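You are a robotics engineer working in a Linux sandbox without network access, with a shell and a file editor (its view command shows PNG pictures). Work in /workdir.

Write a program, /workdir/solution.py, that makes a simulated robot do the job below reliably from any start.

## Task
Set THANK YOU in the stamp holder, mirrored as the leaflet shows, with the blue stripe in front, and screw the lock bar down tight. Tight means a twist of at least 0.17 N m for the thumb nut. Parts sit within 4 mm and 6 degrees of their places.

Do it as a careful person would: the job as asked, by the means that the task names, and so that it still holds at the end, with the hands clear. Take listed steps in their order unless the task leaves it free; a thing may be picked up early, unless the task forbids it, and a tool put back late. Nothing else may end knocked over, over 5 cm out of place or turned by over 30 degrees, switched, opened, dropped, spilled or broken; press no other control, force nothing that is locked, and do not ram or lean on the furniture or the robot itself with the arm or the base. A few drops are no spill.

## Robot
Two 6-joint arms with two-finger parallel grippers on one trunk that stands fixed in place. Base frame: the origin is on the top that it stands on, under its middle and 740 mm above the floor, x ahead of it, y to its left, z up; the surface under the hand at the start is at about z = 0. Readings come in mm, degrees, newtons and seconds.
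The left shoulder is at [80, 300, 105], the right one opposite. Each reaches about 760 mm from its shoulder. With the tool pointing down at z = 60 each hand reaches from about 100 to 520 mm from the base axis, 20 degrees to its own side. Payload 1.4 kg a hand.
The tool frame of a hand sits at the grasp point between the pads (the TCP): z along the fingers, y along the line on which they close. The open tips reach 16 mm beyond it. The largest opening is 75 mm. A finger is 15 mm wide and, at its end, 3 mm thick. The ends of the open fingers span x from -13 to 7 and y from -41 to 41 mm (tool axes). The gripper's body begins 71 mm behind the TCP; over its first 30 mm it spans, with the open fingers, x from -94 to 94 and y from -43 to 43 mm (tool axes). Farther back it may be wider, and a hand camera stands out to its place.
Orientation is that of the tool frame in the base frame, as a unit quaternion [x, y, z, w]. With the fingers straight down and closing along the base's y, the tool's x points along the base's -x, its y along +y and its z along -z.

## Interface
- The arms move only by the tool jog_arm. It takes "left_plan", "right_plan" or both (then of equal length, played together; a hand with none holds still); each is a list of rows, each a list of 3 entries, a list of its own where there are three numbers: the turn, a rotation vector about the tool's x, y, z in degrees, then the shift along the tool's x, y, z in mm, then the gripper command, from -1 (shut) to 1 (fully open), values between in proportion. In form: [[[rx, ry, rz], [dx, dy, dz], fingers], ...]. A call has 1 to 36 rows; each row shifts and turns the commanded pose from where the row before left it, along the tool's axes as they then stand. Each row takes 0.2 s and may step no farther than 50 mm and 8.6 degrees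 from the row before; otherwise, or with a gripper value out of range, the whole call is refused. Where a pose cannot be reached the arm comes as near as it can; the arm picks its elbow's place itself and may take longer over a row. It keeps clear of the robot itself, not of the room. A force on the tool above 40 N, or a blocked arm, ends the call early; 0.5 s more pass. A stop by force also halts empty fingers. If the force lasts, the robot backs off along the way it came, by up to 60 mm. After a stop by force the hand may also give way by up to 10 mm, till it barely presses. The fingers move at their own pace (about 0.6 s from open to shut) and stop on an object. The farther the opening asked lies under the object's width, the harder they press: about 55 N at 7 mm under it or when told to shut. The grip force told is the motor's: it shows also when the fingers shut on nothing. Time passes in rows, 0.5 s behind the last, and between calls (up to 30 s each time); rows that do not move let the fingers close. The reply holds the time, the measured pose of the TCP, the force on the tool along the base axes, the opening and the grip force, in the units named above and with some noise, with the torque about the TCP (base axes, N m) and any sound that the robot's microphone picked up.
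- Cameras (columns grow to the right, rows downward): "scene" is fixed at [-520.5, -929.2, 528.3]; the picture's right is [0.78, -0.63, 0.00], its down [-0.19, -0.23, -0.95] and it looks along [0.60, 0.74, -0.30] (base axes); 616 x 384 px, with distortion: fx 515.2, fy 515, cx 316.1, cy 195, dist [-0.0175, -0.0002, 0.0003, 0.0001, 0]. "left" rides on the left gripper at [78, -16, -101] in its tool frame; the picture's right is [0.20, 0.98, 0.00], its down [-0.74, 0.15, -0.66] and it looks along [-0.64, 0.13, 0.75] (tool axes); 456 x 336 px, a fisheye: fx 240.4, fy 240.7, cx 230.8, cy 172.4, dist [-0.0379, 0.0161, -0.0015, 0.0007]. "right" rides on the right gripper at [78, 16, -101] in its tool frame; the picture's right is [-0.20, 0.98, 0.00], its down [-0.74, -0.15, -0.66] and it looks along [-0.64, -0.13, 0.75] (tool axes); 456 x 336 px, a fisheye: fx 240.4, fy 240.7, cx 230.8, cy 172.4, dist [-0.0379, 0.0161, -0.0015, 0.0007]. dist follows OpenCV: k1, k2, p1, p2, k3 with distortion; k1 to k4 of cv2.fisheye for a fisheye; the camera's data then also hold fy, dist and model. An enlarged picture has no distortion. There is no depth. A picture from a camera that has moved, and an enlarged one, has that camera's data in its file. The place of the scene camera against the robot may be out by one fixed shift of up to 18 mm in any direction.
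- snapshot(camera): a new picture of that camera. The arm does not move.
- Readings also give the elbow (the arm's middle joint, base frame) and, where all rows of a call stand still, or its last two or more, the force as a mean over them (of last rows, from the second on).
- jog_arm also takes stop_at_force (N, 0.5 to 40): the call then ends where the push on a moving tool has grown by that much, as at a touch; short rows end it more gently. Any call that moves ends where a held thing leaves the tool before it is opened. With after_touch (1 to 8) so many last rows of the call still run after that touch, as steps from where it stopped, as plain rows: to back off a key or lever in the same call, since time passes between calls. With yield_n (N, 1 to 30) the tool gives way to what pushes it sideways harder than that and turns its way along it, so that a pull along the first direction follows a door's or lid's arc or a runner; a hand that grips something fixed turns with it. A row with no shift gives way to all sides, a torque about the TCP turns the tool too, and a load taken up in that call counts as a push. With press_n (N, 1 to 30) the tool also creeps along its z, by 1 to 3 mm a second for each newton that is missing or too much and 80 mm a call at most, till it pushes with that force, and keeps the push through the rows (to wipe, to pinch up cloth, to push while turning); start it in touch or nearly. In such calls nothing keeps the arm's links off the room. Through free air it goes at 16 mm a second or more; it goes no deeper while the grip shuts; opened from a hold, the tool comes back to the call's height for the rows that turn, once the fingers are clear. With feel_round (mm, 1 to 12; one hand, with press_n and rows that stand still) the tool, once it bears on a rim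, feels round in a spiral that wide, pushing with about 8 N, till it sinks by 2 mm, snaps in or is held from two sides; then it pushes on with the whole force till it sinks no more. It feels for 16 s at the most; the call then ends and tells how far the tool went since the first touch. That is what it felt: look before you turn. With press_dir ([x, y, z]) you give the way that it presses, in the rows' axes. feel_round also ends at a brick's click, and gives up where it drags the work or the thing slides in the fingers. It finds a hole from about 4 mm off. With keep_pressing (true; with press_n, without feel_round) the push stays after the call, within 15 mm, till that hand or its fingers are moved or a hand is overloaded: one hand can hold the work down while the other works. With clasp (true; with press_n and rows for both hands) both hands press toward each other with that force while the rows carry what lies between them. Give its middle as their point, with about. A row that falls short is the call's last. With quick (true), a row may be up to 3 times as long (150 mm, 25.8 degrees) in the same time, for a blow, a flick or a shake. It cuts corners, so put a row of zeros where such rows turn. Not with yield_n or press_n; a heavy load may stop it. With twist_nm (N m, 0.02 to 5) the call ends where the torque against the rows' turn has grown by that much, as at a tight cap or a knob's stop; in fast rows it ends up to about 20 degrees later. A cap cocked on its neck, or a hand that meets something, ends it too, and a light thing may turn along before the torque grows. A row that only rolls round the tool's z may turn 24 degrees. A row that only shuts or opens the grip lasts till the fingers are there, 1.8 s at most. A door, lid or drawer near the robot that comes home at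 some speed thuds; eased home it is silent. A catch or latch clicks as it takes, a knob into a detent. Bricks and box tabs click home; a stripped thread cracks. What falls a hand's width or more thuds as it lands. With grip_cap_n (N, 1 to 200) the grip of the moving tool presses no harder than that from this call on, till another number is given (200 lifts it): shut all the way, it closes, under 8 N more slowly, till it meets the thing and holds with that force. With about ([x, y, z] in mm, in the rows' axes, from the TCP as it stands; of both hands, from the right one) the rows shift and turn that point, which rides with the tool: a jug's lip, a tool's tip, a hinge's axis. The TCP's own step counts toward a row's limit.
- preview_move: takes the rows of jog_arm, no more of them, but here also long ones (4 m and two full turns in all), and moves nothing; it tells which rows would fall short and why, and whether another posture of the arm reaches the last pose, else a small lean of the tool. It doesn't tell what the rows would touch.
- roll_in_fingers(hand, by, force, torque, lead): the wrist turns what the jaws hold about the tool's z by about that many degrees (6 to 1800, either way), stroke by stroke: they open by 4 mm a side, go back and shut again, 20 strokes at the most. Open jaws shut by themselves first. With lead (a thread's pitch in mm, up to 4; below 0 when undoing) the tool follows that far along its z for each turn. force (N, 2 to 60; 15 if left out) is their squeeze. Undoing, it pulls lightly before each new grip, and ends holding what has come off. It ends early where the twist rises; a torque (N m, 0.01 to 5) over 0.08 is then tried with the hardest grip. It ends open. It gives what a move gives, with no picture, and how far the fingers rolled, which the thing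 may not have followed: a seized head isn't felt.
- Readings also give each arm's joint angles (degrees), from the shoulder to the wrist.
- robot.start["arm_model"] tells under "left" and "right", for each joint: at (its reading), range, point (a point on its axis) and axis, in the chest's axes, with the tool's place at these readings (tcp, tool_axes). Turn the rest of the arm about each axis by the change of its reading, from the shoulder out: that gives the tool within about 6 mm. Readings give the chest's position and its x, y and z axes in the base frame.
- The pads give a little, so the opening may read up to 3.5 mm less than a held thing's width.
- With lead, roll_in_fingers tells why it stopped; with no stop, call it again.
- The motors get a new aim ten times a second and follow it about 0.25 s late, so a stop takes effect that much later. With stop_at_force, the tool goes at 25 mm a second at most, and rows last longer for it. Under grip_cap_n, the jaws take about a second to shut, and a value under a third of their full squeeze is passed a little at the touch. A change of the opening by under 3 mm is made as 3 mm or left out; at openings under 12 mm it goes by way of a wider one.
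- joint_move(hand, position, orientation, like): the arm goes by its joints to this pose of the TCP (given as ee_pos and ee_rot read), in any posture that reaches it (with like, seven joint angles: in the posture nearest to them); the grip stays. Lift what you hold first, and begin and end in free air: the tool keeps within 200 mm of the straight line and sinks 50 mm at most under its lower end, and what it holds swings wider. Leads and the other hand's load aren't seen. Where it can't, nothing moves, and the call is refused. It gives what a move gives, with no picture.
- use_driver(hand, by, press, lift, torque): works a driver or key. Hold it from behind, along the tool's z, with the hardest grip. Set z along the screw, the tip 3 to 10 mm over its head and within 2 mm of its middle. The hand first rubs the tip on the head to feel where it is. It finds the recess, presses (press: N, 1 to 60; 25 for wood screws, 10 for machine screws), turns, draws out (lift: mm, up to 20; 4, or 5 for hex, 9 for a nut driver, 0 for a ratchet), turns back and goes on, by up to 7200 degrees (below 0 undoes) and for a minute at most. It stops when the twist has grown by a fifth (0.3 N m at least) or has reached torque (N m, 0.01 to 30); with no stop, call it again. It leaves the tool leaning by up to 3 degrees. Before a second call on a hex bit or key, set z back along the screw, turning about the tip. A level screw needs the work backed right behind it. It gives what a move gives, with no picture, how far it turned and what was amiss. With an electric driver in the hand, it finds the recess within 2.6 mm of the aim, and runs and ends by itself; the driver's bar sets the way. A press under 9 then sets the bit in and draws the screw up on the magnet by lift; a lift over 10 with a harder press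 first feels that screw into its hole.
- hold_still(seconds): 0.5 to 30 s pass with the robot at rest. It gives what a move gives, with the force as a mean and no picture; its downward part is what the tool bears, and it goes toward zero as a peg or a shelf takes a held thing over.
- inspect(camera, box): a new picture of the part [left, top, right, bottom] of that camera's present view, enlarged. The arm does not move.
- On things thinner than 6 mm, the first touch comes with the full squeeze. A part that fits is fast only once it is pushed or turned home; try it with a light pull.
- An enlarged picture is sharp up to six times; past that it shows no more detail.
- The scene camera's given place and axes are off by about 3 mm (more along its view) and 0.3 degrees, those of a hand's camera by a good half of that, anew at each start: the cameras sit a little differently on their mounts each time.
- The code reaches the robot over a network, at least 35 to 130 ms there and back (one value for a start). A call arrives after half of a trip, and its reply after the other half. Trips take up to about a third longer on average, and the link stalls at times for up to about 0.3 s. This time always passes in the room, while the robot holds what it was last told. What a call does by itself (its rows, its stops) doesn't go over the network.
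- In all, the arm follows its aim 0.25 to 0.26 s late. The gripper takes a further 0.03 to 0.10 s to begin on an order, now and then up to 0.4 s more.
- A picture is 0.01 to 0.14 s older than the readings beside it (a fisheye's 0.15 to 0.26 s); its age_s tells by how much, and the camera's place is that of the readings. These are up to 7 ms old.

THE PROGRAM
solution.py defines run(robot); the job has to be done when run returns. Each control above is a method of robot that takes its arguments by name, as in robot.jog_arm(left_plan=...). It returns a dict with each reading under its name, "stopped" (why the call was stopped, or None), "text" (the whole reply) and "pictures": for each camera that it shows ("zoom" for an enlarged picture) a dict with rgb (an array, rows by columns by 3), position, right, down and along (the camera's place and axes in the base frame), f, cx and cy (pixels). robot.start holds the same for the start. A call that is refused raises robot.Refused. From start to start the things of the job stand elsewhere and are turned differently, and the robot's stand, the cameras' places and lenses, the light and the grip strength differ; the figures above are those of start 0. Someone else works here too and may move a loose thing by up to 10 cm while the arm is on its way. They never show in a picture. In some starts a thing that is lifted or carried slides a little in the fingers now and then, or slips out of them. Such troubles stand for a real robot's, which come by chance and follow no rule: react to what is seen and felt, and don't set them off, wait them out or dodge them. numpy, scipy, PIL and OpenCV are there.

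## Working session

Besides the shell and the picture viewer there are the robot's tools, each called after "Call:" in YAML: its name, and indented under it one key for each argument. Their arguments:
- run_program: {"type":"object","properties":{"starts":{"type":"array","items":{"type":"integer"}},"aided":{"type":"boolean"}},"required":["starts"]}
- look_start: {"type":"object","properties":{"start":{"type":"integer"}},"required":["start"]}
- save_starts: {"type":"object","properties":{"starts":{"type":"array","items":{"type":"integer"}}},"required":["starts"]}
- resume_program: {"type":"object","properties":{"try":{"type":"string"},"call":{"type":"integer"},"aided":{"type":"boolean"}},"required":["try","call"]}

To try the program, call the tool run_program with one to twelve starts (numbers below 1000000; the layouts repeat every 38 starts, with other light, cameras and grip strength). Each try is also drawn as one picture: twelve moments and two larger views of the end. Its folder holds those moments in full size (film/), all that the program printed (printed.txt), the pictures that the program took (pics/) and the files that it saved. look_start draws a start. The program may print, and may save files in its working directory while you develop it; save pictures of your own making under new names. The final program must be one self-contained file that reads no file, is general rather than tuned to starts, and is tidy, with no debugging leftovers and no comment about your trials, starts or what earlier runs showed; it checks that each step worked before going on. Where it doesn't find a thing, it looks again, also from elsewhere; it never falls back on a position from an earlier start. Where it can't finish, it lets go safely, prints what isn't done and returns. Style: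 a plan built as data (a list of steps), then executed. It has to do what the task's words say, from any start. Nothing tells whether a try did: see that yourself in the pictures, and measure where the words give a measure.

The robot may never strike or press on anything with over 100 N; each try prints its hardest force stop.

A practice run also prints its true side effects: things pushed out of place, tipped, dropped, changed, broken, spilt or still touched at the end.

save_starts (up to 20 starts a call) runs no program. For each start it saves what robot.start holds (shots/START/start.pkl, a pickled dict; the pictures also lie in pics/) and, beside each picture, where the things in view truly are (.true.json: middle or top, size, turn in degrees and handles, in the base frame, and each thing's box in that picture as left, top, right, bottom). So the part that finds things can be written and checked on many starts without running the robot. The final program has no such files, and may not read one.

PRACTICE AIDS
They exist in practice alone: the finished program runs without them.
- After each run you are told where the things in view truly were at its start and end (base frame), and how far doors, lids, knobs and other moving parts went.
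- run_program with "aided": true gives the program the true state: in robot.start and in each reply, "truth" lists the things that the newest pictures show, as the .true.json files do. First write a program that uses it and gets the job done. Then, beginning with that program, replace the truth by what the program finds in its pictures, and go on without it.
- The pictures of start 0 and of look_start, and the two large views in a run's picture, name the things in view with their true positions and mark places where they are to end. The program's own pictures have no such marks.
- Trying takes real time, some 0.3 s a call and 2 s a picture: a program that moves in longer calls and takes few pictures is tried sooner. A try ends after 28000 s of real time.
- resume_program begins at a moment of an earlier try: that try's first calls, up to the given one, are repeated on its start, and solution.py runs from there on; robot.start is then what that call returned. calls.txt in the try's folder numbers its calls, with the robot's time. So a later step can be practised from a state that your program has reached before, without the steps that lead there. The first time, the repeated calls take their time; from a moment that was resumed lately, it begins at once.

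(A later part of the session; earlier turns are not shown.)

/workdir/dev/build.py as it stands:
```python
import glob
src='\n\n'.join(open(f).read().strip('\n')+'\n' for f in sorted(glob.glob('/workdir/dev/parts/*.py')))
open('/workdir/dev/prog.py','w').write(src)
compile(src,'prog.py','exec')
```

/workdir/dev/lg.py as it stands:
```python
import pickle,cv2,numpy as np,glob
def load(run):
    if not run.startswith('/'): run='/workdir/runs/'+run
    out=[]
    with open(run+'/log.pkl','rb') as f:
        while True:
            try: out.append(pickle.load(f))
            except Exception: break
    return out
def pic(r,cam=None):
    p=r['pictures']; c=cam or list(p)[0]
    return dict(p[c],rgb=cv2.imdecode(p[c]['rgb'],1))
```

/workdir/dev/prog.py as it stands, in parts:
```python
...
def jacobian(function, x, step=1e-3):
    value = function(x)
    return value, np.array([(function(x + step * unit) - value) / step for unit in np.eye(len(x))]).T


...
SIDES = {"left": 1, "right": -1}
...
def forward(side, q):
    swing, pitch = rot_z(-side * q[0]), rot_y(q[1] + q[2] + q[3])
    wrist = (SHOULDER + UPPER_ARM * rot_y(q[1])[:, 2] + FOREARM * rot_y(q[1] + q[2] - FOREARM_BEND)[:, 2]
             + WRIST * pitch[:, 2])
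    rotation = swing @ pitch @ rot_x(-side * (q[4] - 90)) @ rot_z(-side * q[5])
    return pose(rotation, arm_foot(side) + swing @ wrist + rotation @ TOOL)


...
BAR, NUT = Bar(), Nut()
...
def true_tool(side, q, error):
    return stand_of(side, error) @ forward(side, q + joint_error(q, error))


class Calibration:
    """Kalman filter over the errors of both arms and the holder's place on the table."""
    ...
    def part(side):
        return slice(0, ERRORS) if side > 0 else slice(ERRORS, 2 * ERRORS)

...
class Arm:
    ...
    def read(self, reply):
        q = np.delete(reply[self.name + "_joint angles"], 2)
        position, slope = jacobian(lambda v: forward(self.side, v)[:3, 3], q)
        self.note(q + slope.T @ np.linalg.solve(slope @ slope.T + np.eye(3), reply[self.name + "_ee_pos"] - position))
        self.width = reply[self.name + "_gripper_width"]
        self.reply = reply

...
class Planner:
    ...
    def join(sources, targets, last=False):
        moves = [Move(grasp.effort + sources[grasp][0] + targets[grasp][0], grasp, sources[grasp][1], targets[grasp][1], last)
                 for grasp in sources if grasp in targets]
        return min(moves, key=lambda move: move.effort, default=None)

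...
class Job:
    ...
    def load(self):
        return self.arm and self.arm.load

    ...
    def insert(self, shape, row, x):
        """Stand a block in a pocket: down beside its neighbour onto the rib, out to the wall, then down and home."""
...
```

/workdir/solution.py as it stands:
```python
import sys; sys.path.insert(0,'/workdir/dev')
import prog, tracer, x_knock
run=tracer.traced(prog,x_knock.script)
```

```bash
cd /workdir; cat dev/parts/50_calibration.py dev/parts/90_run.py; cat dev/tracer.py dev/hooks.py
```

```text
# ------------------------------------------------------------- calibration

# What sets an arm apart from its readings, with the usual size and spread of each part.
OFFSET, STAND, MOUNT, FLEX, LOCAL = slice(0, 6), slice(6, 12), slice(12, 18), 18, slice(19, 25)
LOCAL_SPREAD = np.array([.12, .08, .08, .12, .12, .12])
ERROR_MEAN = np.r_[0, 1.7, 0, 0, 0, 0, 0, -1.4, 0, 2, 0, -3, np.zeros(6), 1.1, np.zeros(6)]
ERROR_SPREAD = np.r_[1.2, .8, .6, 4, 2, 5, .6, .6, .1, 15, 3, 3, .25, .25, .25, 2, 2, 2, .4, LOCAL_SPREAD]
ERRORS = len(ERROR_MEAN)
ITSELF = np.eye(4)


def stand_of(side, error):
    return shift(*arm_foot(side)) @ from_vector(error[STAND]) @ shift(*-arm_foot(side))


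def joint_error(q, error):
    result = error[OFFSET] + error[LOCAL]
    result[3] += error[FLEX] * np.sin(np.radians(q[1:4].sum()))
    return result


def true_tool(side, q, error):
    return stand_of(side, error) @ forward(side, q + joint_error(q, error))


class Calibration:
    """Kalman filter over the errors of both arms and the holder's place on the table."""

    HOLDER = slice(2 * ERRORS, 2 * ERRORS + 3)

    def __init__(self):
        self.mean = np.r_[ERROR_MEAN, ERROR_MEAN, 0, 0, 0]
        self.cov = np.diag(np.r_[ERROR_SPREAD, ERROR_SPREAD, 1, 1, 1] ** 2)

    @staticmethod
    def part(side):
        return slice(0, ERRORS) if side > 0 else slice(ERRORS, 2 * ERRORS)

    def error(self, side):
        return self.mean[self.part(side)]

    @property
    def holder(self):
        return flat(*self.mean[self.HOLDER])

    def loosen_holder(self, along, about):
        self.cov[self.HOLDER, self.HOLDER] += np.diag(np.array([along, along, about]) ** 2)

    def loosen_arm(self, side):
        self.cov[self.part(side), self.part(side)] += np.diag((ERROR_SPREAD / 3) ** 2)

    def reset_holder(self, place):
        self.mean[self.HOLDER] = place[0, 3], place[1, 3], yaw_of(place)
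        self.loosen_holder(100, 50)

    def moved(self, side, change):
        """What is left of an arm's error changes with its posture."""
        index = np.arange(len(self.mean))[self.part(side)][LOCAL]
        keep = np.exp(-norm(change) / 25 - np.minimum(abs(change), .3))
        self.mean[index] *= keep
        self.cov[index] *= keep[:, None]
        self.cov[:, index] *= keep
        self.cov[index, index] += (1 - keep ** 2) * LOCAL_SPREAD ** 2

    def observe(self, view, sight, gate, part=None):
        """Take in the sight of a thing on the table, or of a part with this pose in the holder.

        Gives the place of the thing or the holder, or None if the sight is too surprising.
        """
        mean, cov = self.mean, self.cov
        if part is None:
            part, guess = ITSELF, view.camera(mean) @ sight.pose
            mean = np.r_[mean, guess[:2, 3], yaw_of(guess)]
            cov = block_diag(cov, np.eye(3) * 100 ** 2)
        state = mean
        for _ in range(3):
            miss, slope = jacobian(lambda x: to_vector(inv(view.camera(x) @ sight.pose) @ flat(*x[-3:]) @ part), state)
            miss = miss + slope @ (mean - state)
            weight = np.linalg.inv(slope @ cov @ slope.T + sight.cov)
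            gain = cov @ slope.T @ weight
            state = mean - gain @ miss
        sight.surprise = np.sqrt(miss @ weight @ miss)
        if sight.surprise > gate:
            return None
        size = len(self.mean)
        cov = (cov - gain @ slope @ cov)[:size, :size]
        self.mean, self.cov = state[:size], (cov + cov.T) / 2
        return flat(*state[-3:])
# ---------------------------------------------------------------- the plan

PLAN = [
    ("raise the arms", Job.unfold),
    ("find the parts", Job.survey),
    ("measure the arms against the holder", Job.calibrate),
    ("turn the blue stripe to the front", Job.face_front),
    ("set T", Job.set_block, "T", BACK, 41.1),
    ("set H", Job.set_block, "H", BACK, 21.1),
    ("set A", Job.set_block, "A", BACK, 1.1),
    ("set N", Job.set_block, "N", BACK, -18.9),
    ("set K", Job.set_block, "K", BACK, -38.9),
    ("set Y", Job.set_block, "Y", FRONT, 16.0),
    ("set O", Job.set_block, "O", FRONT, -4.0),
    ("set U", Job.set_block, "U", FRONT, -24.0),
    ("set the right heart", Job.set_block, "heart", FRONT, 41.1),
    ("set the left heart", Job.set_block, "heart", FRONT, -38.9),
    ("check both rows and put the lock bar on", Job.set_bar),
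    ("get the lock bar down onto the rib", Job.seat_bar),
    ("put the right nut on", Job.set_nut, STUD_X),
    ("put the left nut on", Job.set_nut, -STUD_X),
    ("tighten the right nut", Job.tighten, STUD_X),
    ("tighten the left nut", Job.tighten, -STUD_X),
    ("take the hands away", Job.finish),
]
DISPENSABLE = (Job.face_front, Job.seat_bar)     # the rest is still worth doing without these
ATTEMPTS = 8


def carry_out(job, title, skill, *arguments):
    """Try a step till it works; tells whether it did."""
    for _ in range(ATTEMPTS):
        try:
            skill(job, *arguments)
            return True
        except Exception as trouble:
            print(f"{title}: {trouble}")
        for _ in range(ATTEMPTS):
                job.recover()
                break
    return False


def run(robot):
    job, undone = Job(robot), []
    for title, skill, *arguments in PLAN:
        stuck = any(other not in DISPENSABLE for _, other in undone)
        if stuck and skill is not Job.finish or not carry_out(job, title, skill, *arguments):
            undone.append((title, skill))
    print("Not done: " + "; ".join(title for title, _ in undone) if undone else "THANK YOU is set and the lock bar is tight.")
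"""dev wrapper: runs prog.run with a trace in out.txt, a picture-free log.pkl"""
import sys,pickle,re,time,contextlib,traceback,functools,resource
import numpy as np, cv2
cv2.setNumThreads(1)
np.set_printoptions(precision=1,suppress=True,linewidth=200)
class Log:
    def __init__(s,robot):
        s.r=robot; s.start=robot.start; s.Refused=robot.Refused; s.log=[]; s.n=0; s.clock=0; s.pics=0; s.truth=[]; s.f=open('log.pkl','wb'); s.add('start',{},robot.start)
    def add(s,n,k,r):
        r=dict(r)
        if r.get('pictures'): r['pictures']={c:dict(p,rgb=cv2.imencode('.jpg',p['rgb'],[1,97,cv2.IMWRITE_JPEG_SAMPLING_FACTOR,cv2.IMWRITE_JPEG_SAMPLING_FACTOR_444])[1]) for c,p in r['pictures'].items()}
        pickle.dump((n,k,r,s.state() if r.get('pictures') and s.n else None),s.f); s.f.flush()
    def state(s):
        j=s.J['j']; th=lambda ts:[(t.shape.name,t.place.copy()) for t in ts]
        return dict(mean=j.calibration.mean.copy(),cov=j.calibration.cov.astype(np.float32),fitted=th(j.table.fitted),loose=th(j.table.loose),
                    aim={a.name:a.aim for a in j.arms},load=j.load and (j.load.shape.name,j.load.local.copy()))
    def __getattr__(s,n):
        def f(**k):
            try: r=getattr(s.r,n)(**k)
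            except s.Refused as e: print('   REFUSED',n,e); raise
            s.n+=1; s.add(n,k,r); s.clock=r.get('clock',s.clock)
            s.truth=r.get('truth') or s.truth
            if n in('snapshot','inspect'): s.pics+=1
            elif n!='preview_move':
                odd=[l for l in r['text'].split('\n') if l.strip() and not re.match(r'(stops so far|clock|left_|right_|chest|left joints allow|right joints allow)',l) and not re.match(r'(done|ran|moved)\b[^;:]*$',l)]
                if odd: print('   #%d %s:'%(s.n,n),' | '.join(odd)[:300])
            return r
        return f
def traced(P,script=None):
    def run(robot):
        out=sys.stdout
        with open('out.txt','w',buffering=1) as f, contextlib.redirect_stdout(f):
            R=Log(robot); import hooks; hooks.install(P,R)
            try: (script or P.run)(R)
            except Exception: traceback.print_exc(file=f); print('CRASH',file=out)
            print('END clock %.0f calls %d pics %d cpu %.0f mem %d'%(R.clock,R.n,R.pics,time.process_time(),resource.getrusage(0).ru_maxrss//1000))
        print(open('out.txt').read().strip().split('\n')[-2][:100])
    return run
import numpy as np, functools
def install(P,R):
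    J={}
    def wrap(cls,name,before=None,after=None):
        f=getattr(cls,name)
        def g(*a,**k):
            if before: before(*a,**k)
            r=f(*a,**k)
            if after: after(r,*a,**k)
            return r
        setattr(cls,name,g)
    say=lambda *a:print('%4d %4.0f'%(R.n,R.clock),*a)
    xyy=lambda p:'(%.0f %.0f %.0f)'%(p[0,3],p[1,3],P.yaw_of(p))
    wrap(P.Job,'__init__',None,lambda r,j,*a:J.update(j=j))
    co=P.carry_out
    def loud(f):
        def g(*a):
            try: return f(*a)
            except (P.Trouble,R.Refused): raise
            except Exception:
                import traceback; print('BUG',traceback.format_exc()); raise
        return g
    P.Job.recover=loud(P.Job.recover)
    def carry_out(job,title,*a):
        say('=====',title); return co(job,title,loud(a[0]),*a[1:])
    P.carry_out=carry_out
    def tr(name):
        H=[t for t in R.truth if 'holder' in t['name']]
        if not H: return ''
        H=P.flat(*H[0]['centre'][:2],H[0]['yaw'])@P.shift(y=3.5); o=[]
        for t in R.truth:
            if 'yaw' not in t or 'centre' not in t: continue
            n=t['name'].replace('letter ','').replace(' block','').replace('lock ','').replace('thumb ','')
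            p=P.inv(H)@P.flat(*t['centre'][:2],t['yaw'],t['centre'][2])
            if n.lower()==name.lower() and abs(p[0,3])<100 and abs(p[1,3])<60: o.append('%s[%.0f %.0f %.0f y%.0f t%.0f]'%(n,*p[:3,3],P.yaw_of(p),t['tilt']))
        return 'TRUE '+' '.join(o)
    J['tr']=tr
    def surveyed(r,j): say('holder',xyy(j.holder),' '.join('%s%s%.1f'%(t.shape.name,xyy(t.place),t.weight) for t in j.table.loose),'pics',R.pics)
    wrap(P.Job,'survey',None,surveyed)
    def planned(m,pl,thing,*a):
        g=m.grasp; t=g.pose@P.tool_down(0,0,0,0)
        say('move',thing.shape.name,g.arm.name,'turn %.0f lean %.0f'%(P.yaw_of(t),P.tilt_of(t)*np.sign(np.cos(np.radians(P.yaw_of(t)))*g.pose[0,2]+np.sin(np.radians(P.yaw_of(t)))*g.pose[1,2]+1e-9)),'sway %.0f'%P.to_vector(P.inv(g.pose)@g.reach)[0],xyy(m.source),'->',xyy(m.target),'effort %.1f'%m.effort,'last' if m.last else 'DETOUR')
    wrap(P.Planner,'next_move',None,planned); wrap(P.Planner,'aside',None,planned)
    wrap(P.Job,'approach',None,lambda r,j,t,m:r or say('NOT THERE',t.shape.name))
    wrap(P.Job,'take',None,lambda r,j,s,m:say(' took w%.1f'%j.arm.width,P.to_vector(m.grasp.pose@j.load.held)))
    fs=P.fit_shape
    def fit_shape(view,shape,guess,*a,**k):
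        s=fs(view,shape,guess,*a,**k); J['fit']=(s,P.to_vector(P.inv(guess)@s.pose)); return s
    P.fit_shape=fit_shape
    last=lambda:'%.2f %.2f s%.1f %s'%(J['fit'][0].score,J['fit'][0].shown,J['fit'][0].surprise,J['fit'][1])
    wrap(P.Load,'look',None,lambda r,l:say('  load',last(),P.to_vector(P.inv(l.taken)@l.held)))
    wrap(P.Eyes,'see_holder',None,lambda r,*a,**k:say('  holder',last(),'' if r else 'UNSEEN'))
    wrap(P.Eyes,'find_holder',None,lambda r,e,a,*b:r and say('  find_holder',a.name,last(),xyy(e.calibration.holder)))
    wrap(P.Eyes,'measure',None,lambda r,*a,**k:say('  measure',last()))
    def eased(r,arm,*a,**k):
        j=J['j']
        if j.load: say('  at',P.to_vector(P.inv(j.holder)@j.load.place) if P.apart(j.holder,j.load.place)<100 else j.load.place[:3,3])
    wrap(P.Arm,'ease',None,eased)
    wrap(P.Eyes,'see_blocks',None,lambda r,e,a,bs,*c:say(' blocks',' '.join('%s %.1f%s %s'%(b.shape.name,b.place[0,3],'' if b in r else ' UNSEEN',tr(b.shape.name)[5:]) for b in bs)))
    wrap(P.Job,'bar_is_down',None,lambda r,j:say(' bar down',r,tr('bar'))); wrap(P.Job,'work_down',None,lambda r,j,x:say(' worked',x,tr('bar')))
    wrap(P.Job,'rub',None,lambda r,j,*a:say('  rubbed tcp z %.1f'%j.arm.tool[2,3],tr(j.load.shape.name if j.load else 'bar')))
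    wrap(P.Eyes,'see_part',None,lambda r,e,a,s,*b:say('  part',type(s).__name__,last(),r,tr('nut')))
    wrap(P.Arm,'passable',None,lambda r,a,p:r==len(p) or say('  blocked',r,len(p)))
    wrap(P.Job,'best_stroke',None,lambda r,*a:say(' stroke',r[0].name,r[1:]))
    wrap(P.Job,'twist',None,lambda r,j,a,n,*b:say('  twist tz %.2f z %.1f to %d'%(r,n.place[2,3],b[1])))
    wrap(P.Job,'recover',lambda j:say('RECOVER'))
    def fallen(r,v,*a):
        for sh,si in r: say('  fallen',sh.name,'%.0f'%sh.high[2],xyy(P.standing(v.camera(),sh,si)),'%.2f %.2f'%(si.score,si.shown),'z%.1f'%(v.camera()@si.pose)[2,3])
    wrap(P,'fallen_blocks_in',None,fallen); wrap(P,'any_nuts_in',None,lambda r,*a:fallen([f for f in r if f[0] is not P.NUT],*a))
    wrap(P.Job,'search',lambda j,s,p:say('SEARCH',s.name,p))
    wrap(P.Job,'set_down',None,lambda r,j,p:say(' set down',xyy(p),'tilt %.0f'%P.tilt_of(p)))
    wrap(P.Arm,'can_jiggle',None,lambda r,a,t:r or say('  CRAMPED'))
    wrap(P.Arm,'slide',None,lambda r,a,*t,**k:say('  slid',a.miss(t[-1])))
    def strayed(r,j,s,p): say(' STRAY',s.shape.name,'none' if r is None else '%s t%.0f'%((P.inv(j.holder)@r)[:3,3],P.tilt_of(r)),'fit %.2f'%J.get('sfit',-9),tr(J.get('want','')))
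    wrap(P.Space,'best_pose',None,lambda r,*a:J.update(sfit=r[1])); wrap(P.Job,'find_stray',None,strayed)
    wrap(P.Job,'retrieve',lambda j,s,p:(J.update(want=s.name),say('RETRIEVE',s.name,p)),lambda r,j,s,p:say(' retrieved',tr(s.name)))
    wrap(P.Planner,'pinch',None,lambda r,*a:say(' pinch',r[0].name,P.to_vector(P.inv(J['j'].holder@P.pose(P.rot_y(180)))@r[1]),'w %.0f'%r[2]))
    import pickle
    def dump(r,j): pickle.dump((j.calibration.mean,j.calibration.cov,j.table.chart.heights),open('state.pkl','wb'))
    wrap(P.Job,'calibrate',None,dump)
    R.J=J
    return J
```

```bash
cd /workdir; cat > dev/unused.py <<'E'
import ast,re,collections
src=open('dev/prog.py').read(); t=ast.parse(src)
uses=collections.Counter()
for n in ast.walk(t):
    if isinstance(n,ast.Name) and isinstance(n.ctx,ast.Load): uses[n.id]+=1
    if isinstance(n,ast.Attribute) and isinstance(n.ctx,ast.Load): uses[n.attr]+=1
for n in ast.walk(t):
    if isinstance(n,(ast.FunctionDef,ast.ClassDef)) and not uses[n.name] and not n.name.startswith('__'): print('def',n.name,n.lineno)
    if isinstance(n,ast.Name) and isinstance(n.ctx,ast.Store) and not uses[n.id] and n.id!='_': print('var',n.id,n.lineno)
    if isinstance(n,ast.Attribute) and isinstance(n.ctx,ast.Store) and not uses[n.attr]: print('attr',n.attr,n.lineno)
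    if isinstance(n,(ast.Import,ast.ImportFrom)):
        for a in n.names:
            if not uses[(a.asname or a.name).split('.')[0]]: print('import',a.name)
    if isinstance(n,ast.FunctionDef):
        loc={m.id for m in ast.walk(n) if isinstance(m,ast.Name) and isinstance(m.ctx,ast.Load)}
        for a in n.args.args+n.args.kwonlyargs:
            if a.arg not in loc and a.arg not in('self','_'): print('arg',n.name,a.arg,n.lineno)
        for m in ast.walk(n):
            if isinstance(m,ast.Name) and isinstance(m.ctx,ast.Store) and m.id not in loc and m.id!='_': print('local',n.name,m.id,m.lineno)
print('max line',max(map(len,src.split('\n'))), sum(len(l)>130 for l in src.split('\n')))
E
python dev/unused.py; head -30 dev/prog.py; grep -n "print(" dev/prog.py; grep -n -i -E "truth|open\(|pickle|start [0-9]|run 0|trial" dev/prog.py
```

```text
max line 148 13
"""Set THANK YOU in the stamp holder and screw the lock bar down.

Lengths are in mm and angles in degrees; a pose is a 4 x 4 matrix.
"""
import contextlib
import functools
import itertools
import re
from dataclasses import dataclass

import cv2
import numpy as np
from scipy import ndimage
from scipy.linalg import block_diag
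from scipy.spatial import ConvexHull
from scipy.spatial.transform import Rotation


class Trouble(Exception):
    """A step did not work."""


# ---------------------------------------------------------------- geometry

def rot_x(angle):
    c, s = np.cos(np.radians(angle)), np.sin(np.radians(angle))
    return np.array([[1, 0, 0], [0, c, -s], [0, s, c]])


def rot_y(angle):
2559:            print(f"{title}: {trouble}")
2573:    print("Not done: " + "; ".join(title for title, _ in undone) if undone else "THANK YOU is set and the lock bar is tight.")
```

```bash
cd /workdir; cat dev/exact.py | head -60
```

```text
"""exact replay of a logged run: job,R,P=replay('037_start18',140) stops before call 140 (R.n=139, R.stop=None lets it go on)"""
import sys,glob,io,contextlib,importlib; sys.path[:0]=['/workdir/dev','/workdir/dev/versions']
from lg import *
np.set_printoptions(precision=2,suppress=True,linewidth=200); cv2.setNumThreads(1)
class Stop(BaseException): pass
class Fake:
    class Refused(Exception): pass
    def __init__(s,run,stop): s.run,s.L,s.stop,s.n,s.clock,s.pics,s.truth=run,load(run),stop,0,0,0,[]; s.files=dict(zip([i for i,l in enumerate(s.L) if i and l[2].get('pictures')],sorted([f for f in glob.glob('/workdir/runs/%s/pics/*.png'%run) if '/000_' not in f],key=lambda f:int(f.split('/')[-1].split('_')[0])))); s.start=s.reply(0); s.off=0
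    def reply(s,i):
        r=dict(s.L[i][2])
        if r.get('pictures'):
            ps={}
            for c,p in r['pictures'].items():
                fs=[s.files[i]] if i in s.files else glob.glob('/workdir/runs/%s/pics/000_%s.png'%(s.run,c))
                rgb=cv2.imread(fs[0])[...,::-1].copy() if fs else None; j=cv2.imdecode(p['rgb'],1)
                if rgb is None or rgb.shape!=j.shape or abs(rgb.astype(int)-j).mean()>4: rgb=j; s.lossy=i
                ps[c]=dict(p,rgb=rgb)
            r['pictures']=ps
        return r
    def __getattr__(s,name):
        if name=='lossy': return None
        def f(**k):
            if s.stop and s.n+1>=s.stop: raise Stop()
            short=lambda n,k:n=='jog_arm' and len(k.get('left_plan') or k.get('right_plan'))==1
            if short(name,k) and not short(*s.L[s.n+1][:2]): return s.last
            if short(*s.L[s.n+1][:2]) and not short(name,k): s.n+=1
            s.n+=1; assert s.L[s.n][0]==name,(s.n,name,s.L[s.n][0])
            if name=='inspect' and k['box']!=s.L[s.n][1]['box']: s.off+=1
            r=s.reply(s.n); s.clock=r.get('clock',s.clock); s.truth=r.get('truth') or []
            if name in('jog_arm','joint_move'): s.last=r
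            return r
        return f
def replay(run,stop,version=None,quiet=True,patch=None):
    P=importlib.import_module(version or 'v'+run[:3]); R=Fake(run,stop); J={}
    init=P.Job.__init__
    def init2(j,r): init(j,r); J['j']=j
    P.Job.__init__=init2
    if patch: patch(P,R)
    with contextlib.suppress(Stop), contextlib.redirect_stdout(io.StringIO() if quiet else sys.stdout): P.run(R)
    P.Job.__init__=init; R.stop=None
    return J['j'],R,P
def overlay(P,view,place,shape,col=(0,255,0),im=None,k=2):
    if im is None: im=cv2.resize(np.ascontiguousarray(view.picture['rgb'][...,::-1]),None,fx=k,fy=k,interpolation=cv2.INTER_CUBIC)
    for p in view.pixels(P.apply(place,shape.edges(P.inv(place)[:3,3])[:,:3])): cv2.circle(im,tuple(((p+.5)*k*8).astype(int).tolist()),10,col,-1,cv2.LINE_AA,3)
    return im

def at(run,i,P=None):
    """job and view for picture i, from the state logged with it (or state.pkl)"""
    P=P or importlib.import_module('prog'); R=Fake(run,None); j=P.Job(R); st=R.L[i][3]; cam=R.L[i][1]['camera']; arm=j.arms[cam=='right']; j.arm=arm
    shapes=dict(P.BLOCKS,bar=P.BAR,nut=P.NUT); shapes['fallen block']=P.FALLEN_BLOCKS[0]; shapes['fallen nut']=P.NUT_ON_RIM; shapes['fallen bar']=P.BAR_ON_SIDE
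    if st:
        j.calibration.mean,j.calibration.cov=st['mean'].copy(),st['cov'].astype(float); arm.aim=st['aim'][cam]
        j.table.fitted=[P.Thing(shapes[n],p) for n,p in st['fitted']]; j.table.loose=[P.Thing(shapes[n],p) for n,p in st['loose'] if n in shapes]
    else: j.calibration.mean,j.calibration.cov,_=pickle.load(open('/workdir/runs/%s/state.pkl'%run,'rb'))
    k=max(k for k in range(i) if cam+'_gripper_width' in R.L[k][2]); moved=j.calibration.moved; j.calibration.moved=lambda *a:None
    arm.read(R.L[k][2]); v=arm.view_of(list(R.reply(i)['pictures'].values())[0]); j.calibration.moved=moved; R.n=i-1
    j.eyes.has_holder=True
    return j,arm,v,R,P
```

```bash
cd /workdir; cat > dev/felt.py <<'E'
import sys,re,glob; sys.path.insert(0,'/workdir/dev')
from exact import *
import prog as P
for f in sorted(sum([glob.glob('runs/%s_*/out.txt'%n) for n in sys.argv[1:]],[])):
    run=f.split('/')[1]; o=[]
    ms=re.findall(r'^ *(\d+) +\d+  bar down (\w+) TRUE bar\[\S+ \S+ (\d+)',open(f).read(),re.M)
    if not ms: continue
    L=load(run)
    for n,r,z in ms:
        n=int(n); i=max(k for k in range(n) if L[k][3]); st=L[i][3]; cam=L[i][1]['camera']; side=P.SIDES[cam]
        err=st['mean'][P.Calibration.part(side)]
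        hs=[]
        for k in range(i+1,n+1):
            rep=L[k][2]
            if cam+'_ee_pos' not in rep: continue
            q=np.delete(rep[cam+'_joint angles'],2)
            p,s=P.jacobian(lambda v:P.forward(side,v)[:3,3],q); q=q+s.T@np.linalg.solve(s@s.T+np.eye(3),rep[cam+'_ee_pos']-p)
            hs.append((P.true_tool(side,q,err)[2,3]-P.TIP,rep[cam+'_force'][2]))
        h,fz=min(hs); o.append('%s %s z%s h%.1f f%.0f'%(cam[0],r[0],z,h,fz))
    print(run,' | '.join(o))
print(P.RIB_TOP+P.BAR.high[2])
E
python dev/felt.py 048 049 050
```

```text
048_start104 l F z36 h40.4 f10 | l T z24 h28.7 f2
048_start107 l T z24 h29.7 f3
048_start110 l T z24 h31.1 f2
048_start117 l T z24 h29.7 f3
048_start76 l T z24 h28.9 f3
048_start81 l T z24 h28.2 f0
048_start82 l T z24 h28.8 f2
048_start84 l T z24 h29.1 f2
048_start85 l T z24 h29.0 f3
048_start90 l T z24 h29.5 f3
048_start94 l T z24 h28.6 f3
048_start96 l T z24 h28.9 f2
049_start106 l F z36 h40.3 f6 | l T z24 h28.8 f0
049_start77 l F z36 h40.9 f7 | l T z24 h29.3 f-0
049_start78 l F z36 h41.8 f8 | l T z24 h30.2 f4
049_start80 l T z24 h29.1 f0
049_start83 l T z24 h29.2 f0
049_start86 l F z40 h44.8 f9 | l F z40 h44.6 f8 | l F z40 h44.5 f10 | l F z40 h44.7 f8 | l F z39 h44.3 f7 | l F z40 h44.6 f8 | l F z40 h44.5 f9 | l F z39 h44.1 f6 | l F z40 h44.7 f6 | l F z40 h44.7 f7 | l F z39 h44.3 f7 | l F z40 h44.3 f7 | l F z40 h44.1 f7 | l F z39 h43.9 f6 | l F z40 h44.3 f7 | l F z39 h44.1 f8 | l F z39 h44.1 f8 | l F z40 h44.6 f7 | l F z40 h44.5 f5 | l F z39 h43.9 f6 | l F z40 h44.2 f6 | l F z40 h44.3 f7 | l F z39 h44.0 f6 | l F z40 h44.2 f7
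049_start87 l F z28 h33.6 f3 | l T z24 h29.3 f1
049_start88 l F z36 h40.8 f6 | l F z28 h33.0 f4 | l T z24 h29.1 f1
049_start89 l T z24 h29.6 f2
049_start91 l T z24 h28.3 f1
049_start98 l T z24 h29.2 f0
050_start118 l T z24 h30.3 f1
050_start120 r T z24 h27.5 f1
050_start122 l T z24 h29.1 f2
050_start126 l T z24 h29.0 f3
050_start128 l F z24 h32.0 f4 | l F z24 h31.8 f3 | l F z24 h31.8 f1 | l T z24 h31.5 f3
050_start130 l T z24 h30.3 f3
050_start131 l T z24 h30.1 f3
050_start133 l T z24 h29.0 f4
050_start135 r T z24 h29.3 f2
050_start142 l F z36 h40.3 f9 | l T z24 h29.2 f1
050_start86 l T z24 h29.3 f0
29.85
```

```bash
cd /workdir; python dev/build.py; cp dev/prog.py solution.py; cp dev/prog.py dev/versions/v051.py
python -c "import solution; print(len(solution.PLAN))"
```

```text
21
```

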